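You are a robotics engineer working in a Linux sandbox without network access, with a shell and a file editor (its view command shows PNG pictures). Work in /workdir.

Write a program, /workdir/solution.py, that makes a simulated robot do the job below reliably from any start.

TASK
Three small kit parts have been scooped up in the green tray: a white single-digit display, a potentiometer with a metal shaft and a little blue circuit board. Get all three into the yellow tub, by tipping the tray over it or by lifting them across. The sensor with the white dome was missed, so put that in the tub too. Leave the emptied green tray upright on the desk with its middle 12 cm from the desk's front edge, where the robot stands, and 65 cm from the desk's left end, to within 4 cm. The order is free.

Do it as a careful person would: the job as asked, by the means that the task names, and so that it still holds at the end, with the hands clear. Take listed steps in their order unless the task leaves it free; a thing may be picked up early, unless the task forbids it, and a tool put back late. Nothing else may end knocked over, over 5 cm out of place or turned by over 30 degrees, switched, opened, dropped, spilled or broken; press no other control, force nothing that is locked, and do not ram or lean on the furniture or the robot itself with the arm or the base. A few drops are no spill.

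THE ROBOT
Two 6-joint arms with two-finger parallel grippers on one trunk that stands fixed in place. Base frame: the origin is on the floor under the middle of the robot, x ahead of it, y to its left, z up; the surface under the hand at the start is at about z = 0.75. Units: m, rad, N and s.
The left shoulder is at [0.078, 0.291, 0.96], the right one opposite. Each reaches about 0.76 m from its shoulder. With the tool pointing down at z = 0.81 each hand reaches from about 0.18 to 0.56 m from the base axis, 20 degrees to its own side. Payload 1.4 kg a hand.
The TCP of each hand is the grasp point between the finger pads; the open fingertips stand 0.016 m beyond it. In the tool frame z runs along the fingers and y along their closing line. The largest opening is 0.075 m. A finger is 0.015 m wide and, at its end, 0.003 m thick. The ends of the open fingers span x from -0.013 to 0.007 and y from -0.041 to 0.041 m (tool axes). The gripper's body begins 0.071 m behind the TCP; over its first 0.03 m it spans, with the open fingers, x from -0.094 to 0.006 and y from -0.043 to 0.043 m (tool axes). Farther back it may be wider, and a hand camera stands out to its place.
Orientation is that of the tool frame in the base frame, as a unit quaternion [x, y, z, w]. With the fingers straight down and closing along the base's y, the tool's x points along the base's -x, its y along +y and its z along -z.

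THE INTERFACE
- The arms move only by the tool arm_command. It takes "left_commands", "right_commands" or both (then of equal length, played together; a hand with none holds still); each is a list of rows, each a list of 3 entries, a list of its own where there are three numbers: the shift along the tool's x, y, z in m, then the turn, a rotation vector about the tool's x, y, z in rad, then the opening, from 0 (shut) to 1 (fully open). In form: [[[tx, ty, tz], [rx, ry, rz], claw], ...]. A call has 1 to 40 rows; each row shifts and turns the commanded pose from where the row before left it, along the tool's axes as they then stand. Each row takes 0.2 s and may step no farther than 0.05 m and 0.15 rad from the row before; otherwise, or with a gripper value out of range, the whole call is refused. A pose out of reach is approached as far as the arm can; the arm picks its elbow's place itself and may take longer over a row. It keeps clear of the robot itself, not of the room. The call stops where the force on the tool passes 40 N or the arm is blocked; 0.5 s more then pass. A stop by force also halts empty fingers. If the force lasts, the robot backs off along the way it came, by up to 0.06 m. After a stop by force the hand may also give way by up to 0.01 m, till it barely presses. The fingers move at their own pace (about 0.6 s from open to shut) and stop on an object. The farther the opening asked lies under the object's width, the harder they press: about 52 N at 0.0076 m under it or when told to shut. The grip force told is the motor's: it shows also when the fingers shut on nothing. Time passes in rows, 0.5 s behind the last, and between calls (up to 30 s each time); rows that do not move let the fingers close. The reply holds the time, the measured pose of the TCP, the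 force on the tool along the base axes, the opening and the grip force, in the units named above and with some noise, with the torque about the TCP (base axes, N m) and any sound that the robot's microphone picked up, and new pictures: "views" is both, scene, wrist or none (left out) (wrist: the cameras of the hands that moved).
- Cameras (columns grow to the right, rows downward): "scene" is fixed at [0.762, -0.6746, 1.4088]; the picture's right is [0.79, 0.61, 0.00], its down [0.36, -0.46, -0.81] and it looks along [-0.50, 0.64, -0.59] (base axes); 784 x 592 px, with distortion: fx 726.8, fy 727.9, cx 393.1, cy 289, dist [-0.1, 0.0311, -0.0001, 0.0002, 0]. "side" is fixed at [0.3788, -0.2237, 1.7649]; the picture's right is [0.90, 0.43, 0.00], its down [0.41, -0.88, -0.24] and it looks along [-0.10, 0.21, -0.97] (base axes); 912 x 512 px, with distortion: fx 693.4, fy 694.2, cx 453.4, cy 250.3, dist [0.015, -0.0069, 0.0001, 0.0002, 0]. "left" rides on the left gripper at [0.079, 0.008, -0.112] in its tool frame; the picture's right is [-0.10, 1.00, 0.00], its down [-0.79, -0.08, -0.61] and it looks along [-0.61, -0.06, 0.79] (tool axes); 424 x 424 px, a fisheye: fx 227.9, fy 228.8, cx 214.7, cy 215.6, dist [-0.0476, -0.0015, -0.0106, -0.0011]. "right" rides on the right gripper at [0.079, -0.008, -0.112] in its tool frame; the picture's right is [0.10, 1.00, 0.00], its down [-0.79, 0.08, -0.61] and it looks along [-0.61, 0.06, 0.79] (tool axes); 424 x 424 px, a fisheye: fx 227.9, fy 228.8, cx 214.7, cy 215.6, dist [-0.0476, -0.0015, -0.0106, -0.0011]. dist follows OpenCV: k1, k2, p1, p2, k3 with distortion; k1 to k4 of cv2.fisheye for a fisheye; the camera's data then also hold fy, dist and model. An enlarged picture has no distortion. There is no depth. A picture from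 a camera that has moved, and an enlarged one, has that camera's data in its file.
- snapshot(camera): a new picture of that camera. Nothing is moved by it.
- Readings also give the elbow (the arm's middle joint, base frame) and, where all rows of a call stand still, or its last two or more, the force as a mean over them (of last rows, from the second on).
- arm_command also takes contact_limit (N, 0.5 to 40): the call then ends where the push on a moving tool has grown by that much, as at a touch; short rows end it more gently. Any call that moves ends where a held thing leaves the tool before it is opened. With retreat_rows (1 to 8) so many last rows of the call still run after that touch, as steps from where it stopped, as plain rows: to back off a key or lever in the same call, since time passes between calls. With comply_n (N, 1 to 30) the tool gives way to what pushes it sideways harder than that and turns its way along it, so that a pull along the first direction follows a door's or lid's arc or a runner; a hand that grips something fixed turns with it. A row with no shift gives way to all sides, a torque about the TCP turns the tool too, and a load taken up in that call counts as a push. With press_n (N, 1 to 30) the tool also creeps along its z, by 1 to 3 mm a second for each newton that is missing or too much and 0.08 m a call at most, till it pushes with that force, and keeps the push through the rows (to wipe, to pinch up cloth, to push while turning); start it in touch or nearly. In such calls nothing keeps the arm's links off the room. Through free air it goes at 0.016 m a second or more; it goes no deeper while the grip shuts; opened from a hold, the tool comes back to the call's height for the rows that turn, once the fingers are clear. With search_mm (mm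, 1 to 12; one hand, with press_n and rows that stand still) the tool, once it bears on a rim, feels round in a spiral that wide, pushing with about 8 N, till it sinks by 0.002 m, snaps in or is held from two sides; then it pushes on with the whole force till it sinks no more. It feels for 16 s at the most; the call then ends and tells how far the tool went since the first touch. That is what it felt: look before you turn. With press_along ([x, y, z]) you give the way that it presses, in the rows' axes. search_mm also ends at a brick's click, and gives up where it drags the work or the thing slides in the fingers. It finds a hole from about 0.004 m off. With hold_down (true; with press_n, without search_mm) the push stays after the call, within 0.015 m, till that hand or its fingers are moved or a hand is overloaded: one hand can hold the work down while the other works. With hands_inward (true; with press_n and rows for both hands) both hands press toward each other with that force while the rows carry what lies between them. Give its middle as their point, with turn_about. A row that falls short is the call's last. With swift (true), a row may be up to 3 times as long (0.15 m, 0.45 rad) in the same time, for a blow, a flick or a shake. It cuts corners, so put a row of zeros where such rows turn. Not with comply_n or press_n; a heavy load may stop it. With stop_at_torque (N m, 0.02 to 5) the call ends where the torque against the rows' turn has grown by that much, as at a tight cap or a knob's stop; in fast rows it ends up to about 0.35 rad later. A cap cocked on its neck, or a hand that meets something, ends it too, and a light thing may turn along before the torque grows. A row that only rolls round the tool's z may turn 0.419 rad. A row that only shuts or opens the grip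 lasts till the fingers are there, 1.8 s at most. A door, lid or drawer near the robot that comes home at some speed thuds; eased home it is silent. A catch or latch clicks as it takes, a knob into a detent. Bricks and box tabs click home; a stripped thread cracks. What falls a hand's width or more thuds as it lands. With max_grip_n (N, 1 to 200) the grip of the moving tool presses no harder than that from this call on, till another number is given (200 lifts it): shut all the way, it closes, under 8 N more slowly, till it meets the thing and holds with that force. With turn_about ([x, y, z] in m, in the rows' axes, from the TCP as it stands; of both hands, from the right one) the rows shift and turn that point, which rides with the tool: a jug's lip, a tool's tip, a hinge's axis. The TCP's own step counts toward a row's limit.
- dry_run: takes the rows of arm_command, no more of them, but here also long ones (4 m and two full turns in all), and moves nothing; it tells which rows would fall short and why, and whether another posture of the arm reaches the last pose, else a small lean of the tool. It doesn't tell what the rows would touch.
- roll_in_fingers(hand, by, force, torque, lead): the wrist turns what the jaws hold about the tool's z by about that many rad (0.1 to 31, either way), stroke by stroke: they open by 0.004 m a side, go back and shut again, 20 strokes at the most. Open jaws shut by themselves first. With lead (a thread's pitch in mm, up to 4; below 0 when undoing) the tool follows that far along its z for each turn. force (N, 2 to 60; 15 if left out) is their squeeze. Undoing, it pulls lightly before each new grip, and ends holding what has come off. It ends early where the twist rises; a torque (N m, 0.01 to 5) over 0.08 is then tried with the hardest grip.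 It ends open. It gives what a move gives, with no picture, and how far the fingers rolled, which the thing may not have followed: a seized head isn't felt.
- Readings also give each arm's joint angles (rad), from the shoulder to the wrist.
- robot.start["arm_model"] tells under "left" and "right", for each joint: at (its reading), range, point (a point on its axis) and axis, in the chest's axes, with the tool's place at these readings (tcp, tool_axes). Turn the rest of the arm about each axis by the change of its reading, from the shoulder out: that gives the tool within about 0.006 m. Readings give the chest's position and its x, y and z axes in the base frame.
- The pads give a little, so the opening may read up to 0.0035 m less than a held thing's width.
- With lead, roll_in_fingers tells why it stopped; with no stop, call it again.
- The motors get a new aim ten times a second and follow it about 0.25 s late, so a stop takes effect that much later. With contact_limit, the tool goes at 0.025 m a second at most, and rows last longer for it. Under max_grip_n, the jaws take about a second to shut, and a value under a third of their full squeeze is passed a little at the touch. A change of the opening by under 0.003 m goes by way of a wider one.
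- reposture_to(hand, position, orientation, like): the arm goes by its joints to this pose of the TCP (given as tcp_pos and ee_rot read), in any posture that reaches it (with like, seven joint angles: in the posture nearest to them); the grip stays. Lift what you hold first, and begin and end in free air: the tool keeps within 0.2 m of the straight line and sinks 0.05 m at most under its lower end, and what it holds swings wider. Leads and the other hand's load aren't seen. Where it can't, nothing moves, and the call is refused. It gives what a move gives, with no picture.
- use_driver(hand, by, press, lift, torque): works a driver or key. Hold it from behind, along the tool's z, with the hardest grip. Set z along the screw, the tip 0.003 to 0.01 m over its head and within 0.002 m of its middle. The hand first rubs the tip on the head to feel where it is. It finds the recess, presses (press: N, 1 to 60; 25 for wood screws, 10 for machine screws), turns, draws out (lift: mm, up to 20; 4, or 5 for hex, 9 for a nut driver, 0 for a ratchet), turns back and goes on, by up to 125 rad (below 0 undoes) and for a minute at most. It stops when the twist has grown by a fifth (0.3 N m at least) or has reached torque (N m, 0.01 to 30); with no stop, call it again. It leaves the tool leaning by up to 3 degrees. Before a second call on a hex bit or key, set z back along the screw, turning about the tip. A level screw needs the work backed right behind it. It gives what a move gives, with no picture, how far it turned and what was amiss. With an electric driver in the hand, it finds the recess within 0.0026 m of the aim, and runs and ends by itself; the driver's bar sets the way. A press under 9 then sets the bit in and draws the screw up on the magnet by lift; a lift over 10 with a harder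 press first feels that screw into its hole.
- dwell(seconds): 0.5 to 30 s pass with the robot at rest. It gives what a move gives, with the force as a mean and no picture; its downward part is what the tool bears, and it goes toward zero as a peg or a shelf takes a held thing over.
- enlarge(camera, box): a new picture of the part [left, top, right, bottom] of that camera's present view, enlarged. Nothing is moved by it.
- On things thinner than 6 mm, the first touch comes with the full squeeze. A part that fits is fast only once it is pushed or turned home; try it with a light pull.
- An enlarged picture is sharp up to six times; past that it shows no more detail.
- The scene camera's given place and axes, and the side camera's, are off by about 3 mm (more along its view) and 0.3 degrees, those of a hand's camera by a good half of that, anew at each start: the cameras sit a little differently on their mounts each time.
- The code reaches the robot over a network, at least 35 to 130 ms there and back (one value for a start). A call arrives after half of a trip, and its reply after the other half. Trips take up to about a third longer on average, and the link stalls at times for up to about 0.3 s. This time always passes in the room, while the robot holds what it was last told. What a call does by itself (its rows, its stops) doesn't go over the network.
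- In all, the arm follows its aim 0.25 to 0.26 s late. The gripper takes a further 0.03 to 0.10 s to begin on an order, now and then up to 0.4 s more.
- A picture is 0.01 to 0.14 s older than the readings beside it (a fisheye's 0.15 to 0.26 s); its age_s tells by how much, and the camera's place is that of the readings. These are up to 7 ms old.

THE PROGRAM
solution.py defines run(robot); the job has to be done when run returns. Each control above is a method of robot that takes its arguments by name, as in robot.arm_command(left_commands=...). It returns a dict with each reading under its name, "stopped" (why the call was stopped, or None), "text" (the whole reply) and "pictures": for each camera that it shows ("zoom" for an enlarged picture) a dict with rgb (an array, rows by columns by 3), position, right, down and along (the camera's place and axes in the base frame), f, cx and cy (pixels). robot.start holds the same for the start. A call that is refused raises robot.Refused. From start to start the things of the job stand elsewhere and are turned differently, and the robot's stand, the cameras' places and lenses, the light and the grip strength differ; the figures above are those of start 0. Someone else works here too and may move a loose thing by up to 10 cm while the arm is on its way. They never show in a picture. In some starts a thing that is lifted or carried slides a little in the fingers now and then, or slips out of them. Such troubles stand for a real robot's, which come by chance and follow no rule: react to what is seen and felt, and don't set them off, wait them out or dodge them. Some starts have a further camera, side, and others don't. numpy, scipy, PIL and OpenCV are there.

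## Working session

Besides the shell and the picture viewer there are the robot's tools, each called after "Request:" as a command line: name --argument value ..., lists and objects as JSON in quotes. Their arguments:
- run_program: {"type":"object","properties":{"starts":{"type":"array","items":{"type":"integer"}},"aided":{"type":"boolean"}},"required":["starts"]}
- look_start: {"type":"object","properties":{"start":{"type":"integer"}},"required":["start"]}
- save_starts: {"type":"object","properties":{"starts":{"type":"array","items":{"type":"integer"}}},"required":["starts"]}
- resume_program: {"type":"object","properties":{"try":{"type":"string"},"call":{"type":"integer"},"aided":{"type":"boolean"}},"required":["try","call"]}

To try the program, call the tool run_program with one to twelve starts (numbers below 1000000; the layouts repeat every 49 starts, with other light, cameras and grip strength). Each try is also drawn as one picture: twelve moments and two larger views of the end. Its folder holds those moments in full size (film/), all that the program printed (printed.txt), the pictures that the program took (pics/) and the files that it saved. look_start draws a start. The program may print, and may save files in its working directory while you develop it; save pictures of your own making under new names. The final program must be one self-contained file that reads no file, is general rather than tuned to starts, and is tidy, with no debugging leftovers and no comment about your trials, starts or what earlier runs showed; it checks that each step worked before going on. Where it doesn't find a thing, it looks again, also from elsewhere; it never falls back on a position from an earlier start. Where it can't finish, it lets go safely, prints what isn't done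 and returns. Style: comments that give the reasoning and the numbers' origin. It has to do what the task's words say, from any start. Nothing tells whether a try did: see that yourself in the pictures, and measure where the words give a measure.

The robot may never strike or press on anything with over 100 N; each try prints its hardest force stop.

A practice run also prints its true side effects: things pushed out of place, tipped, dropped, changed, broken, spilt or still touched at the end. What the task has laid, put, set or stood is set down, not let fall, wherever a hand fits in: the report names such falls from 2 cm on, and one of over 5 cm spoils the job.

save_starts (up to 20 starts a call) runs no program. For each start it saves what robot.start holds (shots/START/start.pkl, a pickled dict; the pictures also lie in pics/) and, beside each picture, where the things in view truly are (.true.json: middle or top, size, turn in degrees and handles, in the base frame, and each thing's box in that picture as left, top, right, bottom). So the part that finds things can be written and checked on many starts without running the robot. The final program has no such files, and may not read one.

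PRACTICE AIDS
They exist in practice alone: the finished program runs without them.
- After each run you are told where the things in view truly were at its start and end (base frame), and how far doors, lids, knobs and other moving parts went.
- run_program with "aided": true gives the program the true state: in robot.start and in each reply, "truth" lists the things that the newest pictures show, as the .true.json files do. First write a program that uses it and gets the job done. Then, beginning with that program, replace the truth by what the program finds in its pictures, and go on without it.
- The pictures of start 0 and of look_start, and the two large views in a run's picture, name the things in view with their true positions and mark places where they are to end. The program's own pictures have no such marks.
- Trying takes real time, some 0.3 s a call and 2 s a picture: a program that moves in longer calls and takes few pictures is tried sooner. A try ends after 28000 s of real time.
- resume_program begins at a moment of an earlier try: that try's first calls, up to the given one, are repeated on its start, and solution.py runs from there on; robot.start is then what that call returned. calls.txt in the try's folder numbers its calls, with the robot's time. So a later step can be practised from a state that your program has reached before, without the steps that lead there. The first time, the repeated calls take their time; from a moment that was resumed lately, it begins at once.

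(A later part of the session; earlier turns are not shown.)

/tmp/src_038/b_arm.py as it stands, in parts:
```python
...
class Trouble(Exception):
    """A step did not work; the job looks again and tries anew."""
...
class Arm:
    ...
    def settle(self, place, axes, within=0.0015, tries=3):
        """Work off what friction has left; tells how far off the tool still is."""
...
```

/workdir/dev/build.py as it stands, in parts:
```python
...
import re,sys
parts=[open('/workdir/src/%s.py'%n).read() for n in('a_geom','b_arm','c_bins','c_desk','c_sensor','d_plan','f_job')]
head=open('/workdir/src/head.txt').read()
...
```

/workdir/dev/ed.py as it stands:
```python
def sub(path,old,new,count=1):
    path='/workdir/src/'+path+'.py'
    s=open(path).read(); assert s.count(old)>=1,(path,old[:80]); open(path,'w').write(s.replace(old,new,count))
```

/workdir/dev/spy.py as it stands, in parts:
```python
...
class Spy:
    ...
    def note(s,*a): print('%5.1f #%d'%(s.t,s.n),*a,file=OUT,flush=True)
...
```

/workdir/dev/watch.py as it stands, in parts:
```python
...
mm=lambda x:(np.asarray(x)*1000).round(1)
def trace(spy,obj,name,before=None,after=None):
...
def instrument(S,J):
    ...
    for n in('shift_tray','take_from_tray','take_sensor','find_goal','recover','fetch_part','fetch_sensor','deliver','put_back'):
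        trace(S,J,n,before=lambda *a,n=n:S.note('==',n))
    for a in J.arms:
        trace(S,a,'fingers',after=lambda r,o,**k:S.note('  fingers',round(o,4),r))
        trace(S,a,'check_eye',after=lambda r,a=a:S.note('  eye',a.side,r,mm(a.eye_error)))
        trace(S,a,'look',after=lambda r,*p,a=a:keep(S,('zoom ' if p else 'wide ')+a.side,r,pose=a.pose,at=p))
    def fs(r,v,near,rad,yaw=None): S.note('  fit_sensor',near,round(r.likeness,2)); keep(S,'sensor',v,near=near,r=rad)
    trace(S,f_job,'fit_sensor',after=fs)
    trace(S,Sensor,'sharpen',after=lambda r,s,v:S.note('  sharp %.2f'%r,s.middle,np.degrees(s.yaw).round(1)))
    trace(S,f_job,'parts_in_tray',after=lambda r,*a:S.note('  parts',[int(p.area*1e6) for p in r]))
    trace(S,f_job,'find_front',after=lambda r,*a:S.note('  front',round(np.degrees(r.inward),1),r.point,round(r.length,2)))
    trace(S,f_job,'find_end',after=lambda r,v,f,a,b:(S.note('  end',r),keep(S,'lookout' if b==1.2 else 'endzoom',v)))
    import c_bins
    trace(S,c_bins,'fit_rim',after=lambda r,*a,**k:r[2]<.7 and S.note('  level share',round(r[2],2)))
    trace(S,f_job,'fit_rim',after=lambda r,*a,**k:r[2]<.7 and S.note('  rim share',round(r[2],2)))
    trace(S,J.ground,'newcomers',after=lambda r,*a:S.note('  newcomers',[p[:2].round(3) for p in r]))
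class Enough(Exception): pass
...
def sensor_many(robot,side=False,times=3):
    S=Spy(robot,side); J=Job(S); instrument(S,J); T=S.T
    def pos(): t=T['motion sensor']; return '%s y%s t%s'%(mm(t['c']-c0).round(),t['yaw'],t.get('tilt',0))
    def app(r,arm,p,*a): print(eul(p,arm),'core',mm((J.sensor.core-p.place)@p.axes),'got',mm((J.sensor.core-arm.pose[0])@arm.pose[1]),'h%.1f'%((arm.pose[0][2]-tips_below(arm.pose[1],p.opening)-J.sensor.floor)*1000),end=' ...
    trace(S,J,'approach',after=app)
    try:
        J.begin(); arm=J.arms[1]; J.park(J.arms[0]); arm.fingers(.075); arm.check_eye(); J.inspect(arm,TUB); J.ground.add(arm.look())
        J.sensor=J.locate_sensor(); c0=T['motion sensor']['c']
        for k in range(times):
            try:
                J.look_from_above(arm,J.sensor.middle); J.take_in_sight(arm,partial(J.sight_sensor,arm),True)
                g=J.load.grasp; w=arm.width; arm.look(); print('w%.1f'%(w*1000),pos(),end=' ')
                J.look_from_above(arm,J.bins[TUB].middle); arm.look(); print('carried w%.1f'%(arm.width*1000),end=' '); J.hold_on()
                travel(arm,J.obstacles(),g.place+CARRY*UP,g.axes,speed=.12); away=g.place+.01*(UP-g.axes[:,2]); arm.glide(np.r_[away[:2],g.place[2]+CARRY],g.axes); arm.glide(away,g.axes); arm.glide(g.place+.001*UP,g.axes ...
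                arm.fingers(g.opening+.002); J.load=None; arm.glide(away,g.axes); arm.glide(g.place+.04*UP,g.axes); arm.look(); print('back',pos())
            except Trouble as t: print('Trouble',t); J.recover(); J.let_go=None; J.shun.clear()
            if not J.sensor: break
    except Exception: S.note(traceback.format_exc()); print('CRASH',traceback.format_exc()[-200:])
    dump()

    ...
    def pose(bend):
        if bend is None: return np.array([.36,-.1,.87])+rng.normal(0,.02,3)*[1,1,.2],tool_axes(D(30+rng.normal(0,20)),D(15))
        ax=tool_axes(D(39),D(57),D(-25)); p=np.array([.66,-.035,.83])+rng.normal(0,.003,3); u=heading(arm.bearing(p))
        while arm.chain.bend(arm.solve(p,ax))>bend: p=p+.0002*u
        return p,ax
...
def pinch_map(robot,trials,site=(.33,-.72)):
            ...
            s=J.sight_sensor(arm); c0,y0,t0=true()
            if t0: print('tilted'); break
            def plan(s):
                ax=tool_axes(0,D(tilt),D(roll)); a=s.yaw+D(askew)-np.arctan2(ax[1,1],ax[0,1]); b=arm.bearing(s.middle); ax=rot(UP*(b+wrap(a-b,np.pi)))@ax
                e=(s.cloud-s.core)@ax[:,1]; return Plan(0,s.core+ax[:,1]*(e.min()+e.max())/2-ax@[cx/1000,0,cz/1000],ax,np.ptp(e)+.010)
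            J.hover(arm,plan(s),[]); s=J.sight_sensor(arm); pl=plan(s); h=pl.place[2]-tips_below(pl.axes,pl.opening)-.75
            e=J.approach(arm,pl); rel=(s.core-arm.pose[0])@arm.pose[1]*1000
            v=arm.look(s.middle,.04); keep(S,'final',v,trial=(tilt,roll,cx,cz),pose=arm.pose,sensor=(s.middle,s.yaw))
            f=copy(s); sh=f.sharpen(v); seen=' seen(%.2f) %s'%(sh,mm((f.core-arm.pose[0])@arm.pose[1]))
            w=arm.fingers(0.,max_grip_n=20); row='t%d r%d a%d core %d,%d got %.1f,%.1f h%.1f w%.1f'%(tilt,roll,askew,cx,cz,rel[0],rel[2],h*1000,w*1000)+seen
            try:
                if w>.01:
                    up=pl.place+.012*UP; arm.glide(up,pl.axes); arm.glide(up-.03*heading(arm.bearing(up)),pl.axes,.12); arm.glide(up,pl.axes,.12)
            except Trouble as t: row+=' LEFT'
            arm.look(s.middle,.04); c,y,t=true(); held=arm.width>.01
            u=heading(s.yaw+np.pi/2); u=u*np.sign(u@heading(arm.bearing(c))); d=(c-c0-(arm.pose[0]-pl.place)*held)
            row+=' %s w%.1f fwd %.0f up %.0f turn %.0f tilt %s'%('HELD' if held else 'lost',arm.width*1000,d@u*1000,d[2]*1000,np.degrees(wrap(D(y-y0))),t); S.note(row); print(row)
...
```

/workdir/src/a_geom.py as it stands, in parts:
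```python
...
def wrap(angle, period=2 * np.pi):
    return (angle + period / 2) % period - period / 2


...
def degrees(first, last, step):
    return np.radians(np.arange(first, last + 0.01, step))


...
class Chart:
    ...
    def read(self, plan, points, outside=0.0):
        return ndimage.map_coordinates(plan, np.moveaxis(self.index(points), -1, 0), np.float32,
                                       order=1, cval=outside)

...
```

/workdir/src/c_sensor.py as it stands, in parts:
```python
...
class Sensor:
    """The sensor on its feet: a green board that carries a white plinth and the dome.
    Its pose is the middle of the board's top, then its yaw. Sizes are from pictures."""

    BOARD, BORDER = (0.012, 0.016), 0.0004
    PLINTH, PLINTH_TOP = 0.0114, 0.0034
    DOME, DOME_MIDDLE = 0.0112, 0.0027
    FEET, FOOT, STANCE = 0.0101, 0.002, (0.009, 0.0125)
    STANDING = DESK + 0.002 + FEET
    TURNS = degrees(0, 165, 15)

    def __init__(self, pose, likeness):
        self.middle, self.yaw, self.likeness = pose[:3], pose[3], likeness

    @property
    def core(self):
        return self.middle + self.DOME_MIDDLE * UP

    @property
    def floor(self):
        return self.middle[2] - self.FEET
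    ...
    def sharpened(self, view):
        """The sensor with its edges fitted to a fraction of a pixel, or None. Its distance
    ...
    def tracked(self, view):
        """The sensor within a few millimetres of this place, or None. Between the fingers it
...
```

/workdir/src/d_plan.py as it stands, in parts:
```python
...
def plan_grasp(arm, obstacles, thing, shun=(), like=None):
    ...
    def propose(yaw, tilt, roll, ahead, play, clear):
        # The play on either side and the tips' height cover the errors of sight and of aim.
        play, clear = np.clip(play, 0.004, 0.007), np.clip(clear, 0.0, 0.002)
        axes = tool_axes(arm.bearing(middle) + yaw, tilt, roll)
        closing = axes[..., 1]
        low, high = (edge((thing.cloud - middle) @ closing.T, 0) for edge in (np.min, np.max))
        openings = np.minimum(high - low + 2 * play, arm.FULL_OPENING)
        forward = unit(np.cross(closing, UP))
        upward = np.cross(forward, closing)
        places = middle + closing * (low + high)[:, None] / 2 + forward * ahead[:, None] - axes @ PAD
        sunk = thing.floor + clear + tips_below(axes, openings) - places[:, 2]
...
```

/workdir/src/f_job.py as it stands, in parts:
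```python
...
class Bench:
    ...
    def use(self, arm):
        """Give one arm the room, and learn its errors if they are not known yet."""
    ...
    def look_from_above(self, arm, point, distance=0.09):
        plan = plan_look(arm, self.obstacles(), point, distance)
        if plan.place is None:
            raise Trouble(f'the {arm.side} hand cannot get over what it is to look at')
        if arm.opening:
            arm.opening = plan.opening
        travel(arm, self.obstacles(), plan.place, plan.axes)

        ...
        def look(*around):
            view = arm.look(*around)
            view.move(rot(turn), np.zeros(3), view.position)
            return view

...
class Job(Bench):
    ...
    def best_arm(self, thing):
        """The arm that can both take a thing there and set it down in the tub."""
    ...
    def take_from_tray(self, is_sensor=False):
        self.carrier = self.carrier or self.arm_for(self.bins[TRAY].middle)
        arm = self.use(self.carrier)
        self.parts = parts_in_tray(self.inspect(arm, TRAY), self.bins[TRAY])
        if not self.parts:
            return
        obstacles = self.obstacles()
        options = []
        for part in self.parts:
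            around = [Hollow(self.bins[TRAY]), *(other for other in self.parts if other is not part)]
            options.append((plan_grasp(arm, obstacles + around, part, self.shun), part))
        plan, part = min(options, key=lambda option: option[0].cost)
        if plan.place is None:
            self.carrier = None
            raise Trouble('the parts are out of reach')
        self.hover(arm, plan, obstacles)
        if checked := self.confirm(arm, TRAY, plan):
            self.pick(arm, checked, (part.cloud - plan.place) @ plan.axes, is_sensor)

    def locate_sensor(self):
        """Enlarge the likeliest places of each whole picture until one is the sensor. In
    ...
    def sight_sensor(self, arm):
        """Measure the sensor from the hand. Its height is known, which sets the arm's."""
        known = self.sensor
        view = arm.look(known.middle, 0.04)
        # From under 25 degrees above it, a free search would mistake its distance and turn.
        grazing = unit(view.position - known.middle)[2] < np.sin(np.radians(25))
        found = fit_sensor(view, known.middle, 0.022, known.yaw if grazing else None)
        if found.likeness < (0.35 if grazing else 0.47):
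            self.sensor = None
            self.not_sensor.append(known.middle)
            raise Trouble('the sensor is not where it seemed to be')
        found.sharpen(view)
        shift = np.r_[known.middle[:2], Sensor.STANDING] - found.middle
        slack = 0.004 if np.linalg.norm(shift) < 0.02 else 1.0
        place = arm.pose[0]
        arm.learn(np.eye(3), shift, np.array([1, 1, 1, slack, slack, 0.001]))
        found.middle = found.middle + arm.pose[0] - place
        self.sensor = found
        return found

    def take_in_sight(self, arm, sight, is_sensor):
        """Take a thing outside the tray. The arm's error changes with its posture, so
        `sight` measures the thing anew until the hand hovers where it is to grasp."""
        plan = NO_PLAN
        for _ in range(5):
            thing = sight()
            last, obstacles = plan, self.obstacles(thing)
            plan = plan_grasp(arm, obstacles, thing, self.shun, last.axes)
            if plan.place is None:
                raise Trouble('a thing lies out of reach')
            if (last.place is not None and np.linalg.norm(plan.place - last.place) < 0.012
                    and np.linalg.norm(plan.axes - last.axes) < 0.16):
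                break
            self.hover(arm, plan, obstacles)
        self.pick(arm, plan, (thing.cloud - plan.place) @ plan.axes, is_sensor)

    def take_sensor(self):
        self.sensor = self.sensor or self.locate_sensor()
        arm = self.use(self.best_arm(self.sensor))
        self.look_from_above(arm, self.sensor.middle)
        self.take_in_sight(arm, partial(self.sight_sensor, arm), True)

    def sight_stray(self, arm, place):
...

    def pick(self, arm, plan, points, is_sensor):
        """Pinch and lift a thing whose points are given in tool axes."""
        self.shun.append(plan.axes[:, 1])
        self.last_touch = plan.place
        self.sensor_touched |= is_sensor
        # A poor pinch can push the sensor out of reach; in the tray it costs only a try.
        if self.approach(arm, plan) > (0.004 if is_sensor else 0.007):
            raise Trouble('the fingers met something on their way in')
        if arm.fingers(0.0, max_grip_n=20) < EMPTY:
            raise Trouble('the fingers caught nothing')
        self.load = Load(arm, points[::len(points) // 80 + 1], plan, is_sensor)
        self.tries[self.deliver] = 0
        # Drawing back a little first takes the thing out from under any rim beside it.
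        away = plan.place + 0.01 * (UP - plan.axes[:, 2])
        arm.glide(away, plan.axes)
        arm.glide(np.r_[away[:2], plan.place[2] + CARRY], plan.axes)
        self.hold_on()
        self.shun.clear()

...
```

```bash
cd /workdir; cat src/a_geom.py; cat dev/spy.py
```

```text
from collections import Counter, namedtuple
from contextlib import suppress
from copy import copy
from functools import cached_property, partial

import cv2
import numpy as np
from scipy import ndimage
from scipy.optimize import least_squares
from scipy.spatial import cKDTree
from scipy.spatial.transform import Rotation

DESK = 0.75
UP = np.array([0.0, 0.0, 1.0])


# ---------------------------------------------------------------- geometry

def rot(vector):
    """Rotation matrix (or a stack of them) from a rotation vector."""
    return Rotation.from_rotvec(vector).as_matrix()


def rotvec(matrix):
    return Rotation.from_matrix(matrix).as_rotvec()


def heading(angle):
    """Level unit vector (or a stack of them) at this angle from the base's x."""
    return np.stack([np.cos(angle), np.sin(angle), np.zeros_like(angle)], -1)


def wrap(angle, period=2 * np.pi):
    return (angle + period / 2) % period - period / 2


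def dot(a, b):
    return np.sum(a * b, -1)


def unit(vectors):
    return vectors / (np.linalg.norm(vectors, axis=-1, keepdims=True) + 1e-12)


def degrees(first, last, step):
    return np.radians(np.arange(first, last + 0.01, step))


def climb(score, start, spread, rounds=5, count=300):
    """The best place for a score that has no usable slope: sample round the start, then
    ever more closely round the best tenth. `spread` has one direction in each row."""
    random = np.random.default_rng(0)
    middle, scatter, best = start, spread.T @ spread, [start]
    for _ in range(rounds):
        trials = np.vstack([best[0], middle, random.multivariate_normal(middle, scatter, count)])
        values = score(trials)
        best = trials[np.argsort(-values)[:count // 10]]
        middle, scatter = best[:count // 30].mean(0), np.cov(best.T) + 0.05 * scatter
    return best[0], values.max()


def grid(*axes):
    """All combinations of the given values, one flat array for each axis."""
    return [values.ravel() for values in np.meshgrid(*axes, indexing='ij')]


def tool_axes(yaw, tilt=0.0, roll=0.0):
    """The tool pointing down, leant by `tilt` so that its tips point toward the
    heading `yaw`, then rolled about its fingers. With no roll the closing line is
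    level and the camera trails behind the heading."""
    angles = np.stack(np.broadcast_arrays(yaw, np.pi - np.asarray(tilt), roll), -1)
    return Rotation.from_euler('ZYZ', angles).as_matrix()


def box_distance(offsets, half):
    """Distance from a rectangle or a box round the origin, negative within it."""
    beyond = abs(offsets) - half
    return np.linalg.norm(np.maximum(beyond, 0), axis=-1) + np.minimum(beyond.max(-1), 0)


def extruded(level, above):
    """Distance from an upright solid, given that from its outline and that over its top."""
    return (np.hypot(np.maximum(level, 0), np.maximum(above, 0))
            + np.minimum(np.maximum(level, above), 0))


def robot_distance(points):
    """Distance from the beam across the robot's front and from the shoulders on it, as
    pictures of the robot show them."""
    beam = box_distance(points - [0.05, 0.0, 0.83], [0.12, 0.425, 0.03])
    level = np.hypot(points[..., 0] - 0.06, abs(points[..., 1]) - 0.3) - 0.052
    return np.minimum(beam, extruded(level, points[..., 2] - 1.12))


def past_beam(eye, points):
    """Whether the lines of sight to points on the desk pass the beam by 1 cm."""
    rays = (eye - points) / (eye - points)[..., 2:]
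    return np.all([robot_distance(points + rays * (z - points[..., 2:])) > 0.01
                   for z in (0.80, 0.83, 0.86)], 0)


class View:
    """A picture together with the model of the camera that took it."""

    def __init__(self, picture):
        self.rgb = picture['rgb']
        self.position = np.array(picture['position'], float)
        u, _, vt = np.linalg.svd([picture['right'], picture['down'], picture['along']])
        self.axes = u @ vt
        self.focal = np.array([picture['f'], picture.get('fy', picture['f'])])
        self.centre = np.array([picture['cx'], picture['cy']])
        self.fisheye = picture.get('model') == 'fisheye'
        k = list(picture.get('dist', np.zeros(5)))
        # The tangential terms (0.0002 at most) move no pixel by more than 0.2.
        radial = k[:4] if self.fisheye else [k[0], k[1], k[4]]
        self.lens = np.poly1d(radial[::-1] + [1.0])
        self.size = np.array(self.rgb.shape[1::-1])
        self.hand = np.zeros(self.rgb.shape[:2], np.float32)

    def project(self, points):
        """Pixels of base-frame points; far outside the picture for unseen ones."""
        local = (np.asarray(points) - self.position) @ self.axes.T
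        sideways = np.hypot(local[..., 0], local[..., 1]) + 1e-12
        angle = np.arctan2(sideways, local[..., 2])
        radius = angle if self.fisheye else np.tan(np.minimum(angle, 1.4))
        scale = radius * self.lens(radius ** 2) / sideways
        pixels = self.centre + self.focal * local[..., :2] * scale[..., None]
        # The fisheye's image circle ends near 1.03 rad from its axis.
        return np.where((angle < (1.03 if self.fisheye else 1.4))[..., None], pixels, -1e4)

    def rays(self, pixels):
        flat = (np.asarray(pixels, float) - self.centre) / self.focal
        bent = np.linalg.norm(flat, axis=-1, keepdims=True) + 1e-12
        radius = bent
        for _ in range(8):
            radius = bent / self.lens(radius ** 2)
        angle = radius if self.fisheye else np.arctan(radius)
        return np.concatenate([flat / bent * np.sin(angle), np.cos(angle)], -1) @ self.axes

    def on_plane(self, pixels, z):
        """Where the pixels' rays meet the level plane at height z."""
        rays = self.rays(pixels)
        return self.position + rays * (z - self.position[2]) / np.minimum(rays[..., 2:], -0.02)

    def shows(self, points):
        """Whether points are in the picture, behind neither the hand nor the beam."""
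        return (self.sample(self.hand, points, outside=1.0) < 0.1) & past_beam(self.position, points)

    def sample(self, image, points, outside=0.0):
        """Values of an image of this view's size where the points appear in it."""
        pixels = self.project(points)
        return ndimage.map_coordinates(image, [pixels[..., 1], pixels[..., 0]], np.float32,
                                       order=1, cval=outside)

    def box_around(self, point, radius):
        """The part of the picture that holds a ball of this radius."""
        ball = point + radius * np.vstack([self.axes, -self.axes])
        pixels = self.project(ball[self.project(ball)[:, 0] > -1e3])
        if len(pixels) < 3:
            return None
        low = np.clip(pixels.min(0), 0, self.size).astype(int)
        high = np.clip(pixels.max(0), 0, self.size).astype(int)
        return [*low.tolist(), *high.tolist()] if min(high - low) >= 12 else None

    def move(self, turn, shift, pivot):
        """Turn the camera about a pivot and shift it, to correct its given place."""
        self.position = pivot + turn @ (self.position - pivot) + shift
        self.axes = self.axes @ turn.T

    @cached_property
    def colours(self):
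        return Colours(self.rgb)


def take_picture(robot, camera, box=None):
    if box:
        return View(robot.enlarge(camera=camera, box=box)['pictures']['zoom'])
    return View(robot.snapshot(camera=camera)['pictures'][camera])


class Colours:
    """A picture's colours as logarithmic ratios, which shade leaves almost alone."""

    def __init__(self, rgb):
        # The small offset keeps the grain of black pixels from counting as colour.
        self.rgb = cv2.GaussianBlur(rgb, (0, 0), 0.8).astype(np.float32) + 2
        red, green, blue = np.moveaxis(self.rgb, -1, 0)
        self.light = self.rgb.max(-1)
        self.shade = np.log(self.rgb.mean(-1) + 6)
        self.red, self.blue = np.log(red / green), np.log(blue / green)
        # (red, blue) is near (-0.3, -0.4) on the tray, (0.4, -1 or less) on the tub,
        # (0.3, -0.4) on wood and (0, -0.1) on white things, each give or take 0.13.
        # The limits lie between these.
        lit = self.light > 14
        self.green = lit & (self.red < -0.12) & (self.blue < -0.18)
        self.yellow = lit & (self.red > 0.15) & (self.blue < -0.72)
        self.wood = lit & (self.red > 0.17) & (self.blue < -0.2) & ~self.yellow
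        self.grey = (abs(self.red) < 0.17) & (abs(self.blue + 0.09) < 0.2)


class Outline:
    """Points on a thing's edges, as offsets from its middle, that are turned and shifted
    until they lie on the edges of a picture. `leeway` is the likely size of that motion."""

    def __init__(self, view, middle, arms, normals, tangents, leeway):
        self.view, self.middle, self.leeway = view, middle, np.array(leeway)
        self.arms, self.normals, self.tangents = arms, normals, tangents
        self.motion = np.zeros(6)

    def placed(self, offsets, motion=None):
        motion = self.motion if motion is None else motion
        return self.middle + motion[3:] + offsets @ rot(motion[:3]).T

    def profiles(self, image, reach, outward):
        """The image across each edge, `reach` to either side of a line moved `outward`."""
        across = np.linspace(-reach, reach, 61)[:, None] + outward
        return self.view.sample(image, self.placed(self.arms[:, None] + self.normals[:, None] * across), np.nan)

    def snap(self, strength, reach, least):
        """Move to where each profile is strongest. Tells by how much (m) each point misses."""
        view, strength = self.view, np.nan_to_num(strength)
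        peak, last = strength.argmax(1), strength.shape[1] - 1
        found = (strength.max(1) > least) & (peak > 0) & (peak < last)
        misses = np.full(len(peak), np.inf)
        if found.sum() < 20:
            return misses
        on_edge = self.arms[found] + self.normals[found] * reach * (2 * peak[found, None] / last - 1)
        seen = view.project(self.placed(on_edge))
        square = unit(view.project(self.placed(on_edge + 0.001 * self.tangents[found])) - seen)[:, ::-1] * [1, -1]
        pixel = np.linalg.norm(self.middle - view.position) / view.focal[0]

        def misfit(motion):
            off = dot(view.project(self.placed(self.arms[found], motion)) - seen, square) * pixel
            return np.r_[off, 0.0001 * motion / self.leeway]

        fit = least_squares(misfit, self.motion, loss='cauchy', f_scale=max(0.0001, reach / 15),
                            x_scale=self.leeway, max_nfev=6)
        self.motion, misses[found] = fit.x, abs(fit.fun[:-6])
        return misses


class Chart:
    """A level grid of square cells on which pictures are laid out as a plan."""

    def __init__(self, middle, half, cell):
        self.cell = cell
        self.corner = np.asarray(middle)[:2] - half
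        counts = np.round(2 * np.broadcast_to(half, 2) / cell).astype(int) + 1
        self.xy = self.corner + cell * np.moveaxis(np.indices(counts), 0, -1)

    def at(self, z):
        return np.concatenate([self.xy, np.full_like(self.xy[..., :1], z)], -1)

    def index(self, points):
        return (np.asarray(points)[..., :2] - self.corner) / self.cell

    def read(self, plan, points, outside=0.0):
        return ndimage.map_coordinates(plan, np.moveaxis(self.index(points), -1, 0), np.float32,
                                       order=1, cval=outside)

    def disc(self, radius):
        size = 2 * int(round(radius / self.cell)) + 1
        return cv2.getStructuringElement(cv2.MORPH_ELLIPSE, (size, size))

    def grow(self, mask, radius):
        """A mask widened by `radius`, or narrowed if that is negative."""
        change = cv2.dilate if radius > 0 else cv2.erode
        return change(mask.astype(np.uint8), self.disc(abs(radius))) > 0

    def depth(self, mask):
        """How far each cell lies within the mask."""
        return self.cell * cv2.distanceTransform(mask.astype(np.uint8), cv2.DIST_L2, 5)

    def peaks(self, plan, apart, count):
        """The highest local maxima, as (value, place)."""
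        top = (plan == cv2.dilate(plan, self.disc(apart / 2))) & (plan > 0)
        found = []
        for value, place in sorted(zip(plan[top], self.xy[top]), key=lambda peak: -peak[0]):
            if all(np.linalg.norm(place - other) > apart for _, other in found):
                found.append((value, place))
            if len(found) == count:
                break
        return found


# All of the desk that either hand can reach, with a margin.
WORKSPACE = Chart((0.48, -0.05), np.array([0.40, 0.75]), 0.003)
"""Development harness: records truth, pictures and moves; not part of the final program."""
import sys; sys.path.insert(0,'/workdir/src'); sys.path.insert(0,'/workdir/dev')
import pickle,time,traceback,warnings,numpy as np,cv2
warnings.simplefilter('ignore'); np.set_printoptions(suppress=True,linewidth=200,precision=4)
OUT=open('notes.txt','w'); LOG=[]; CALLS=[]
KEY=('parts tray','spent cell tub','motion sensor','single-digit display','potentiometer','motor driver board')
class Spy:
    def __init__(s,robot,side=True):
        s.robot=robot; s.start=dict(robot.start); s.T={}; s.t=0; s.n=0; s.Refused=robot.Refused; s.upd(robot.start)
        if not side: s.start['pictures']={k:v for k,v in s.start['pictures'].items() if k!='side'}
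    def upd(s,r):
        s.t=r.get('time',s.t)
        for t in r.get('truth',[]):
            n=t['name']; c=np.array(t.get('centre',t.get('top')))
            if n in KEY and n in s.T and np.linalg.norm((c-s.T[n]['c'])[:2])>.003: s.note('   MOVED',n,s.T[n]['c'],'->',c,t.get('yaw'),t.get('tilt'))
            s.T[n]=dict(t,c=c)
    def note(s,*a): print('%5.1f #%d'%(s.t,s.n),*a,file=OUT,flush=True)
    def __getattr__(s,name):
        f=getattr(s.robot,name)
        def call(**kw):
            r=f(**kw); s.n+=1; s.upd(r); CALLS.append((s.n,name,kw,{k:v for k,v in r.items() if k not in('pictures','truth')}))
            if name=='arm_command':
                ex=[l for l in r['text'].split('\n') if not l.startswith(('left_','right_','chest','time','left joints','right joints'))]
                ex+=[l for l in r['text'].split('\n') if 'out of reach' in l and l not in ex]
                ex=[l for l in ex if 'stops so far' not in l]
                if ex or r['stopped']: s.note('   TEXT',r['stopped'],ex)
                for side in('left','right'):
                    if side+'_commands' in kw and np.linalg.norm(r[side+'_contact_force'])>18: s.note('   FORCE',r[side+'_contact_force'],r[side+'_tcp_pos'])
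            return r
        return call
def keep(spy,tag,v,**kw):
    d={k:np.copy(x) if isinstance(x,np.ndarray) else x for k,x in v.__dict__.items() if k not in('rgb','colours','hand')}
    LOG.append(dict(tag=tag,n=spy.n,png=cv2.imencode('.png',v.rgb)[1],view=d,hand=cv2.imencode('.png',np.uint8(v.hand>.1))[1],T={k:spy.T[k] for k in KEY+('desk',) if k in spy.T},**kw))
def dump(): pickle.dump(LOG,open('log.pkl','wb')); pickle.dump(CALLS,open('calls.pkl','wb'))
def trace(spy,obj,name,before=None,after=None):
    f=getattr(obj,name)
    def g(*a,**k):
        if before: before(*a,**k)
        r=f(*a,**k)
        if after: after(r,*a,**k)
        return r
    setattr(obj,name,g)
```

```bash
cd /workdir/dev; cat ../src/c_desk.py; sed -n 225,240p ../src/f_job.py
```

```text
from c_bins import *


# ---------------------------------------------------------------- the desk and what lies on it

class Heap:
    """Things known by the cells that they cover and a height that they stay under."""

    def __init__(self, chart, covered, top):
        self.chart, self.top = chart, top
        self.level = np.clip(chart.depth(~covered) - chart.depth(covered), -1, 1)

    def distance(self, points):
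        return extruded(self.chart.read(self.level, points, 1.0), points[..., 2] - self.top)


class Part(Heap):
    """A small loose thing, known by its outline and its shades. None is over 17 mm high."""

    def __init__(self, chart, covered, floor, shade):
        super().__init__(chart, covered, floor + 0.017)
        self.floor, self.area = floor, covered.sum() * chart.cell ** 2
        cells = chart.at(floor + 0.006)[covered]
        self.middle = cells.mean(0)
        # Each part is brightest where it is most solid: the display's body, the
        # potentiometer's can, the terminal block on the thin board.
        self.core = np.average(cells, 0, np.clip(shade[covered], 0.03, 1))
        # Their edges run square to each other, so four times their angle is alike for all.
        slopes = (ndimage.sobel(shade, 0) + 1j * ndimage.sobel(shade, 1))[chart.grow(covered, 0.002)]
        self.yaw = np.angle(np.sum(abs(slopes) ** 2 * np.exp(4j * np.angle(slopes)))) / 4
        edge = covered & ~chart.grow(covered, -chart.cell)
        self.cloud = np.vstack([chart.at(floor + z)[edge] for z in (0.004, 0.008, 0.012)])


def find_parts(view, chart, floor, region):
    """Small things that stand out from the plain surface that fills most of a region."""
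    points = chart.at(floor + 0.006)
    region = region & view.shows(points)
    if region.sum() < 100:
        return []
    colours = view.colours
    plans = [view.sample(image, points) for image in (colours.red, colours.blue, colours.shade)]
    usual = [np.median(plan[region]) for plan in plans]
    red, blue, shade = (plan - middle for plan, middle in zip(plans, usual))
    tint = unit(np.array(usual[:2]))
    # At a thing's edges the light changes by over 12 % a millimetre; a sheen has no edges.
    busy = region & (ndimage.gaussian_gradient_magnitude(shade, 0.7) > 0.12)
    smooth = np.float32(region & ~ndimage.binary_fill_holes(chart.grow(chart.grow(busy, 0.005), -0.003)))

    def past_sheen(plan):
        sheen = ndimage.gaussian_filter(plan * smooth, 6) / (ndimage.gaussian_filter(smooth, 6) + 1e-3)
        return plan - np.maximum(sheen, 0)

    # Shade makes a surface darker and its tint deeper, so that is no sign of a thing. A
    # paler tint, another tint or more light are; the limits lie just past what stains show.
    odd = region & ((past_sheen(-red * tint[0] - blue * tint[1]) > 0.18) | (past_sheen(shade) > 0.33)
                    | (abs(red * tint[1] - blue * tint[0]) > 0.32))
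    odd = ndimage.binary_fill_holes(chart.grow(chart.grow(odd, 0.002), -0.002))
    # Things that touch are told apart by their thick middles; pins and shafts are thin.
    groups = ndimage.label(odd)[0]
    depth = cv2.GaussianBlur(chart.depth(odd), (0, 0), 1.0)
    cores = [core for core in chart.peaks(depth, 0.018, 8) if core[0] > 0.0025]
    if not cores:
        return []
    remoteness = [np.where(groups == groups[tuple(np.int32(chart.index(place).round()))],
                           np.linalg.norm(chart.xy - place, axis=-1) - radius, 1.0)
                  for radius, place in cores]
    nearest, claimed = np.argmin(remoteness, 0), np.min(remoteness, 0) < 0.02
    return [Part(chart, claimed & (nearest == index), floor, shade) for index in range(len(cores))]


def open_floor(view, container):
    """A chart round a bin, and the cells of its floor that no wall hides."""
    chart = Chart(container.middle, 0.09, 0.001)
    points = chart.at(DESK + WALL + 0.006)
    mouth = view.on_plane(view.project(points), container.middle[2])
    return chart, np.maximum(container.outside(points), container.outside(mouth) + 0.001) < -WALL


def parts_in_tray(view, tray):
    chart, region = open_floor(view, tray)
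    return find_parts(view, chart, DESK + WALL, region)


def filling(view, tub):
    """How much (m^2) of the tub's floor is covered."""
    chart, region = open_floor(view, tub)
    points = chart.at(DESK + WALL + 0.006)
    covered = view.sample(np.float32(view.colours.yellow), points) < 0.5
    return np.sum(covered & region & view.shows(points)) * chart.cell ** 2


class Ground:
    """Where pictures have shown bare desk, and where the one high thing near the work, a
    whitish kit box. All else is taken for the mat and the flat packs that lie on it."""

    PACKS, BOX = DESK + 0.013, DESK + 0.039

    def __init__(self):
        self.bare = np.zeros(WORKSPACE.xy.shape[:2], bool)
        self.box = np.zeros_like(self.bare, np.uint8)

    def add(self, view):
        colours, grow = view.colours, WORKSPACE.grow
        wood = np.float32(colours.wood | colours.green | colours.yellow)
        bare = (view.sample(wood, WORKSPACE.at(DESK)) > 0.5) & view.shows(WORKSPACE.at(DESK))
        self.bare |= grow(grow(bare, -0.015), 0.015)

    def add_box(self, view):
        """The box stands where a wide patch is white both at its foot and at its rim."""
        colours, grow = view.colours, WORKSPACE.grow
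        bright = colours.light > 1.45 * np.median(colours.light[colours.wood])
        white = np.float32(ndimage.binary_fill_holes(colours.grey & bright))
        box = np.all([view.sample(white, WORKSPACE.at(z)) > 0.5 for z in (DESK, self.BOX)], 0)
        patches, count = ndimage.label(grow(grow(box & ~self.bare, -0.03), 0.03))
        for index in range(1, count + 1):
            corners = cv2.boxPoints(cv2.minAreaRect(np.argwhere(patches.T == index)))
            cv2.fillConvexPoly(self.box, np.int32(corners * 16), 1, shift=4)

    def behind_box(self, eye):
        """A place on the desk just beyond the box, as seen from `eye`, or None."""
        cells = WORKSPACE.at(DESK)[(self.box > 0) & ~self.bare]
        if not len(cells):
            return None
        middle = np.median(cells, 0)
        return middle + 0.15 * unit((middle - eye) * [1, 1, 0])

    def newcomers(self, view, before, bins):
        """Places of small things that lie on what was bare wood, or that an earlier picture
        from the same camera did not show."""
        points, grow, now = WORKSPACE.at(DESK + 0.008), WORKSPACE.grow, view.colours
        odd = grow(self.bare, -0.012) & (view.sample(np.float32(now.wood), points) < 0.5)
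        if before:
            changes = [ndimage.gaussian_filter(getattr(now, name) - getattr(before.colours, name), 1.0)
                       for name in ('red', 'blue', 'shade')]
            odd |= view.sample(np.linalg.norm(changes, axis=0), points) > 0.3
        odd &= view.shows(WORKSPACE.at(DESK))
        for known in bins:
            odd &= ~grow(known.silhouette(view, WORKSPACE, DESK + 0.008), 0.004)
        groups, count = ndimage.label(grow(grow(grow(odd, 0.003), -0.006), 0.003))
        # The things cover 2 to 8 cm^2, and look up to three times as large from aslant.
        return [points[groups == index].mean(0) for index in range(1, count + 1)
                if 1e-4 < np.sum(groups == index) * WORKSPACE.cell ** 2 < 25e-4]

    def heaps(self, free, thing=None):
        """The packs and the box, but for the cells known to be free and for the room round
        a thing that is to be taken."""
        grow = WORKSPACE.grow
        box = Heap(WORKSPACE, grow(self.box, 0.003) & ~self.bare, self.BOX)
        if thing is not None:
            free = free | (np.linalg.norm(WORKSPACE.xy - thing.middle[:2], axis=-1) < 0.035)
            # From afar the box is placed only to about 12 mm. It is taken to be that much
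            # nearer, but no nearer than the corners of the largest thing, 22 mm from its middle.
            box.level -= min(0.012, WORKSPACE.read(box.level, thing.middle[None])[0] - 0.022)
        return [Heap(WORKSPACE, grow(grow(~self.bare & ~free, -0.009), 0.009), self.PACKS), box]


class Edge(namedtuple('Edge', 'inward point length')):
    """The desk's front edge: the heading that leads from it onto the desk, a point on it,
    and the length (m) over which it showed."""

    def at(self, inward, left):
        return (self.point + np.multiply.outer(inward, heading(self.inward))
                + np.multiply.outer(left, heading(self.inward + np.pi / 2)))


def tints(view, near):
    """How much redder and how much deeper each pixel is than the wood round a place."""
    colours = view.colours
    red, blue = (ndimage.gaussian_filter(image, 1.0) for image in (colours.red, colours.blue))
    around = Chart(near, 0.15, 0.004).at(DESK)
    around = around[view.sample(np.float32(colours.wood), around) > 0.9]
    if len(around) < 50:
        return np.zeros_like(red), np.zeros_like(red)
    usual = np.median([view.sample(red, around), view.sample(blue, around)], 1)
    tint = unit(usual)
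    return blue * tint[0] - red * tint[1], (red - usual[0]) * tint[0] + (blue - usual[1]) * tint[1]


def drop(profile, band):
    """By how much the mean over a band falls at each place along the first axis."""
    return ndimage.correlate1d(profile, np.repeat([1, 0, -1], [band, 1, band]) / band, 0)


def find_front(view, tray):
    """The straight line between tray and robot that best parts the desk from all else."""
    redder, deeper = tints(view, tray.middle)
    # Floor and walls are yellower than the desk by 0.06 to 0.1, and the robot is far paler.
    desk = np.clip((redder + 0.07) / 0.06, 0, 1) * np.clip((deeper + 0.25) / 0.1, 0, 1)
    back, along = np.arange(0.02, 0.6, 0.003)[:, None], np.arange(-0.6, 0.6, 0.012)[:, None]

    def edge(inward):
        feet = np.r_[tray.middle[:2], DESK] - back * heading(inward)
        points = feet[:, None] + along * heading(inward + np.pi / 2)
        seen = ndimage.minimum_filter1d(view.shows(points), 17, 0, mode='constant')
        lengths = 0.012 * (drop(view.sample(desk, points), 8) * seen).sum(1)
        return Edge(inward, feet[lengths.argmax()], lengths.max())

    rough = max(map(edge, degrees(-72, 72, 4)), key=lambda one: one.length)
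    return max(map(edge, rough.inward + degrees(-3, 3, 0.5)), key=lambda one: one.length)


def find_end(view, front, first, last):
    """How far left of the front edge's point the desk ends, or None. The wood's colour
    drifts with the light, so the end is the first sudden change along the bare front strip."""
    left = np.arange(first, last, 0.003)
    points = front.at(np.arange(0.02, 0.19, 0.005), left[:, None])
    redder, deeper = tints(view, front.at(0.15, first - 0.1))
    # Beyond the end all is yellower, paler and lighter; together that makes 5 or more.
    wooden = view.sample(redder / 0.02 + deeper / 0.05 - view.colours.shade / 0.08, points)
    hiding = ndimage.binary_dilation(view.colours.green | view.colours.yellow | (view.hand > 0), iterations=4)
    seen = view.shows(points) & (view.sample(np.float32(hiding), points) < 0.5)
    seen &= seen.sum(1, keepdims=True) >= 10
    falls = np.nan_to_num(drop(np.ma.median(np.ma.array(wooden, mask=~seen), 1).filled(np.nan), 6))
    ends = left[(falls > 3) & (falls == ndimage.maximum_filter1d(falls, 11))]
    return ends[0] if len(ends) else None
        self.filled, self.spots, self.shun = 0.0, [], []
        self.not_sensor, self.not_stray = [], []
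        self.before = {}
        self.shaken, self.checked, self.tries = False, False, Counter()

    def begin(self):
        self.survey()
        for view in self.fixed.values():
            self.ground.add(view)
            self.ground.add_box(view)
        self.before = self.fixed

    # The tray

    def find_goal(self):
        """Measure the tray's goal from the desk's edges; two pictures must agree on the end."""
```

```bash
cd /workdir/dev; cat ../src/c_bins.py; cat data.py sh.py
```

```text
from a_geom import *


# ---------------------------------------------------------------- tray and tub

# Outer sizes. `ridge` weighs red, green and blue so that the lit top of the rim stands
# out both from the shaded walls and from the wood. `period` is the turn that looks alike.
Kind = namedtuple('Kind', 'name length width height colour ridge period')
TRAY = Kind('green tray', 0.130, 0.090, 0.0242, 'green', (-0.7, 1.0, 0.0), np.pi)
TUB = Kind('yellow tub', 0.074, 0.074, 0.050, 'yellow', (0.5, 0.5, -1.0), np.pi / 2)
WALL = 0.002


class Bin:
    """The tray or the tub, standing upright on the desk; `rough` until its rim is fitted."""

    def __init__(self, kind, place, yaw, rough=False):
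        self.kind, self.yaw, self.rough = kind, yaw, rough
        self.middle = np.array([place[0], place[1], DESK + kind.height])
        self.axes = rot(UP * yaw)
        self.half = np.array([kind.length, kind.width]) / 2

    def outside(self, points):
        """Level distance from the outer faces of the walls, negative within them."""
        return box_distance((points - self.middle) @ self.axes[:, :2], self.half)

    def distance(self, points):
        """Distance from the walls."""
        level = abs(self.outside(points) + WALL / 2) - WALL / 2
        return extruded(level, points[..., 2] - self.middle[2])

    def corners(self, drop=0.0):
        signs = np.array([(1, 1), (-1, 1), (-1, -1), (1, -1)])
        return self.middle + (signs * self.half) @ self.axes[:, :2].T - UP * drop

    def rim(self):
        """Points along the rim's outer edge, short of the round corners, and their normals."""
        points, normals = [], []
        corners = self.corners()
        for first, second in zip(corners, np.roll(corners, -1, 0)):
            length = np.linalg.norm(second - first)
            along = (second - first) / length
            steps = np.arange(0.008, length - 0.0079, 0.003)
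            points.append(first + steps[:, None] * along)
            normals.append(np.tile(np.cross(along, UP), (len(steps), 1)))
        return np.vstack(points), np.vstack(normals)

    def silhouette(self, view, chart, z):
        """The cells that the bin takes up in a view that is laid out at height z."""
        rays = np.vstack([self.corners(), self.corners(self.kind.height)]) - view.position
        cells = chart.index(view.position + rays * (z - view.position[2]) / rays[:, 2:])[:, ::-1]
        mask = np.zeros(chart.xy.shape[:2], np.uint8)
        cv2.fillConvexPoly(mask, cv2.convexHull(np.int32(cells * 16)), 1, shift=4)
        return mask


class Hollow:
    """The inside of a bin. A hand that reaches into it cannot be on both sides of a wall,
    so all round the inside counts as solid."""

    def __init__(self, container):
        self.container = container

    def distance(self, points):
        return extruded(-self.container.outside(points) - WALL, points[..., 2] - self.container.middle[2])


def find_bin(view, kind):
    """The place where a patch of the bin's colour has the bin's outline, or None."""
    top = DESK + kind.height
    if view.position[2] < top + 0.03:
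        return None
    colour = getattr(view.colours, kind.colour).astype(np.float32)
    # Wood speaks against the bin; other colours may be contents, a label or a finger.
    votes = colour - 0.9 * view.colours.wood - 0.1 * (1 - colour)
    spread = cv2.blur(view.sample(colour, WORKSPACE.at(top)),
                      (int(kind.width / WORKSPACE.cell),) * 2)
    best_score, best = 0.4, None
    for share, place in WORKSPACE.peaks(spread, 0.05, 3):
        if share < 0.3:
            break
        chart = Chart(place, 0.14, 0.0015)
        plan, coloured = (view.sample(image, chart.at(top)) for image in (votes, colour))
        for yaw in np.arange(0, kind.period, np.radians(3)):
            shape = Bin(kind, place, yaw).silhouette(view, chart, top)
            ring = cv2.dilate(shape, chart.disc(0.012)) - shape
            scores = (cv2.filter2D(plan, -1, np.float32(shape), borderType=0)
                      - cv2.filter2D(coloured, -1, np.float32(ring), borderType=0)) / shape.sum()
            if scores.max() > best_score:
                best_score = scores.max()
                best = Bin(kind, chart.xy[np.unravel_index(scores.argmax(), scores.shape)], yaw, True)
    return best


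def fit_rim(view, guess, level):
    """Fit the rim to the picture's ridges. Gives the turn about its middle, the shift and
    the share of the rim that was found. `level` is for a camera whose tilt is known."""
    ridge = ndimage.gaussian_filter(view.rgb @ np.float32(guess.kind.ridge), 0.7)
    points, normals = guess.rim()
    ends = abs(normals @ guess.axes[:, 0]) > 0.5
    rim = Outline(view, guess.middle, points - guess.middle, normals, np.cross(normals, UP),
                  [0.01, 0.01, 0.1, 0.02, 0.02, 0.0005] if level else [0.1, 0.1, 0.1, 0.02, 0.02, 0.02])
    tilts = [(0, 0)] if level else [(0, 0), (1, 0), (-1, 0), (0, 1), (0, -1)]
    best_motion, best_share = np.zeros(6), 0.0
    for tilt in tilts:
        rim.motion = np.r_[0.08 * np.array(tilt), np.zeros(4)]
        for reach in (0.010, 0.006, 0.003, 0.0015, 0.001):
            # The rim's top is a stripe that is brighter than what lies on either side of it.
            # Where the outer wall is turned away, its edge against the desk is plainer still.
            across = partial(rim.profiles, ridge, reach)
            rise, fall = across(-0.0004) - across(0.0004), across(0.0004 - WALL) - across(-0.0004 - WALL)
            skyline = dot(view.position - rim.placed(rim.arms), normals) < 0.003
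            fitting = rim.snap(np.minimum(rise, fall) + 0.3 * (rise + fall)
                               + skyline[:, None] * np.maximum(rise, 0), reach, 2) < 0.00025
        # Two parallel sides alone would leave the bin free to slide along them.
        share = min(fitting[ends].mean(), fitting[~ends].mean())
        if share > best_share:
            best_motion, best_share = rim.motion, share
        if share > 0.8:
            break
    return best_motion[:3], best_motion[3:], best_share


def refined(view, guess, enough):
    """The bin as a camera of known tilt shows it near a guess, if `enough` of its rim is found."""
    turned, shift, share = fit_rim(view, guess, level=True) if guess else (0, 0, 0)
    return Bin(guess.kind, guess.middle + shift, guess.yaw + turned[2]) if share > enough else None
import sys,json,pickle,glob; sys.path.insert(0,'/workdir/src'); sys.path.insert(0,'/workdir/dev')
import numpy as np,cv2
from mont import mont
np.set_printoptions(suppress=True,linewidth=200,precision=4)
def start(s): return pickle.load(open(f'/workdir/shots/{s}/start.pkl','rb'))
def truth(s):
    T={}
    for f in glob.glob(f'/workdir/shots/{s}/pics/*.true.json'):
        d=json.load(open(f))
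        for t in (d if isinstance(d,list) else d.get('things',d.get('truth'))): T.setdefault(t['name'],dict(t,c=np.array(t.get('centre',t.get('top')))))
    return T
def deskf(T):
    d=T['desk']; a=np.radians(d['yaw']+90); R=np.array([[np.cos(a),-np.sin(a),0],[np.sin(a),np.cos(a),0],[0,0,1]])
    return lambda x,y,z=.75: np.stack(np.broadcast_arrays(np.asarray(x)-.65,np.asarray(y)+.2,z),-1)@R.T+[d['c'][0],d['c'][1],0]
def logs(pattern,tag=''):
    from a_geom import View
    for f in sorted(glob.glob(f'/workdir/runs/{pattern}/log.pkl')):
        for e in pickle.load(open(f,'rb')):
            if e['tag'].startswith(tag):
                v=View.__new__(View); v.__dict__.update(e['view']); v.rgb=cv2.imdecode(e['png'],1); v.hand=cv2.imdecode(e['hand'],0).astype(np.float32) if 'hand' in e else np.zeros(v.rgb.shape[:2],np.float32); e['v']=v; e['run']=f.split('/')[-2]; yield e
# python sh.py pattern cols size tag1 tag2 ... : montage of logged pictures
from data import *
pat,cols,size=sys.argv[1],int(sys.argv[2]),int(sys.argv[3]); ims=[];lab=[]
for p in pat.split(','):
  for e in logs(p):
    if any(e['tag']==t or (t.endswith('*') and e['tag'].startswith(t[:-1])) for t in sys.argv[4:]):
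        i=e['v'].rgb[...,::-1]; k=size/max(i.shape[:2]); i=cv2.resize(i,None,fx=k,fy=k,interpolation=cv2.INTER_AREA)
        if not e['tag'].startswith(('parked','zoom s')) and e['v'].position[2]<1.35: i=i[::-1,::-1]
        ims.append(np.ascontiguousarray(i)); lab.append(e['run'][9:]+' #%d '%e['n']+e['tag'])
mont(ims,'/tmp/a.png',cols,1.0,lab)
```

```bash
cd /workdir/dev; cp -r ../src /tmp/src_042; python - <<'E'
from ed import sub
sub('f_job',"        found.sharpen(view)\n","        found = found.sharpened(view) or found\n")
sub('f_job',"""        self.pick(arm, plan, (thing.cloud - plan.place) @ plan.axes, is_sensor)

    def take_sensor(self):
        self.sensor = self.sensor or self.locate_sensor()
        arm = self.use(self.best_arm(self.sensor))
        self.look_from_above(arm, self.sensor.middle)
        self.take_in_sight(arm, partial(self.sight_sensor, arm), True)
""","""        self.pick(arm, plan, thing, is_sensor)

    def take_sensor(self):
        self.sensor = self.sensor or self.locate_sensor()
        arm = self.use(self.best_arm(self.sensor))
        self.look_from_above(arm, self.sensor.middle)
        self.take_in_sight(arm, partial(self.sight_sensor, arm), True)

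    def centre_on_sensor(self, arm, plan):
        \"\"\"A last look, with the sensor between the open fingers, takes out the 2 to 3 mm by
        which the arm's error has changed on the way. A poor pinch would squeeze it away.\"\"\"
        seen = self.sensor.tracked(arm.look(self.sensor.middle, 0.04))
        if seen:
            shift, twist = seen.middle - self.sensor.middle, wrap(seen.yaw - self.sensor.yaw, np.pi)
            if np.linalg.norm(shift) > 0.006 or abs(twist) > np.radians(8):
                raise Trouble('the sensor has been pushed')
            arm.settle(plan.place + shift, plan.axes, within=0.001)
""")
sub('f_job',"""            self.pick(arm, checked, (part.cloud - plan.place) @ plan.axes, is_sensor)""",
"""            self.pick(arm, checked, (part.cloud - plan.place) @ plan.axes, is_sensor)""")
sub('f_job',"        self.pick(arm, plan, thing, is_sensor)\n","        self.pick(arm, plan, (thing.cloud - plan.place) @ plan.axes, is_sensor, thing is self.sensor)\n")
sub('f_job',"""    def pick(self, arm, plan, points, is_sensor):
        \"\"\"Pinch and lift a thing whose points are given in tool axes.\"\"\"
""","""    def pick(self, arm, plan, points, is_sensor, on_its_feet=False):
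        \"\"\"Pinch and lift a thing whose points are given in tool axes.\"\"\"
        arm.opening = plan.opening
""")
sub('f_job',"""            raise Trouble('the fingers met something on their way in')
""","""            raise Trouble('the fingers met something on their way in')
        if on_its_feet:
            self.centre_on_sensor(arm, plan)
""")
sub('d_plan',"play, clear = np.clip(play, 0.004, 0.007), np.clip(clear, 0.0, 0.002)","play, clear = np.clip(play, thing.PLAY, 0.007), np.clip(clear, 0.0, 0.002)")
sub('c_sensor',"""    TURNS = degrees(0, 165, 15)
""","""    TURNS = degrees(0, 165, 15)
    # The least room between it and each open finger; far out, the arm strays by up to 4 mm.
    PLAY = 0.0055
""")
sub('c_desk',"""None is over 17 mm high.\"\"\"

""","""None is over 17 mm high.\"\"\"

    # The least room between it and each open finger.
    PLAY = 0.004

""")
s=open('watch.py').read()
s=s.replace("""trace(S,Sensor,'sharpen',after=lambda r,s,v:S.note('  sharp %.2f'%r,s.middle,np.degrees(s.yaw).round(1)))""",
"""trace(S,Sensor,'sharpened',after=lambda r,s,v:S.note('  sharp',r and ('%.2f'%r.likeness,mm(r.middle-s.middle),np.degrees(r.yaw-s.yaw).round(1))))
    trace(S,Sensor,'tracked',after=lambda r,s,v:(S.note('  tracked',r and ('%.2f'%r.likeness,mm(r.middle-s.middle),np.degrees(r.yaw-s.yaw).round(1))),setattr(S,'seen',r)))""")
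s=s.replace("f=copy(s); sh=f.sharpen(v); seen=' seen(%.2f) %s'%(sh,mm((f.core-arm.pose[0])@arm.pose[1]))","f=s.tracked(v) or s; seen=' seen(%.2f) %s'%(f.likeness,mm((f.core-arm.pose[0])@arm.pose[1]))")
s=s.replace("""    trace(S,J,'approach',after=app)
""","""    trace(S,J,'approach',after=app)
    trace(S,J,'centre_on_sensor',after=lambda r,arm,p:print('seen',S.seen and mm((S.seen.middle-J.sensor.middle)@p.axes),'now',S.seen and mm((S.seen.core-arm.pose[0])@arm.pose[1]),end=' '))
""")
open('watch.py','w').write(s)
E
cat ../solution.py; python -c "
import sys; sys.path.insert(0,'/workdir/src'); import f_job"
```

```text
import sys; sys.path.insert(0,'/workdir/dev')
import watch
def run(robot): watch.sensor_many(robot,True,2)
```

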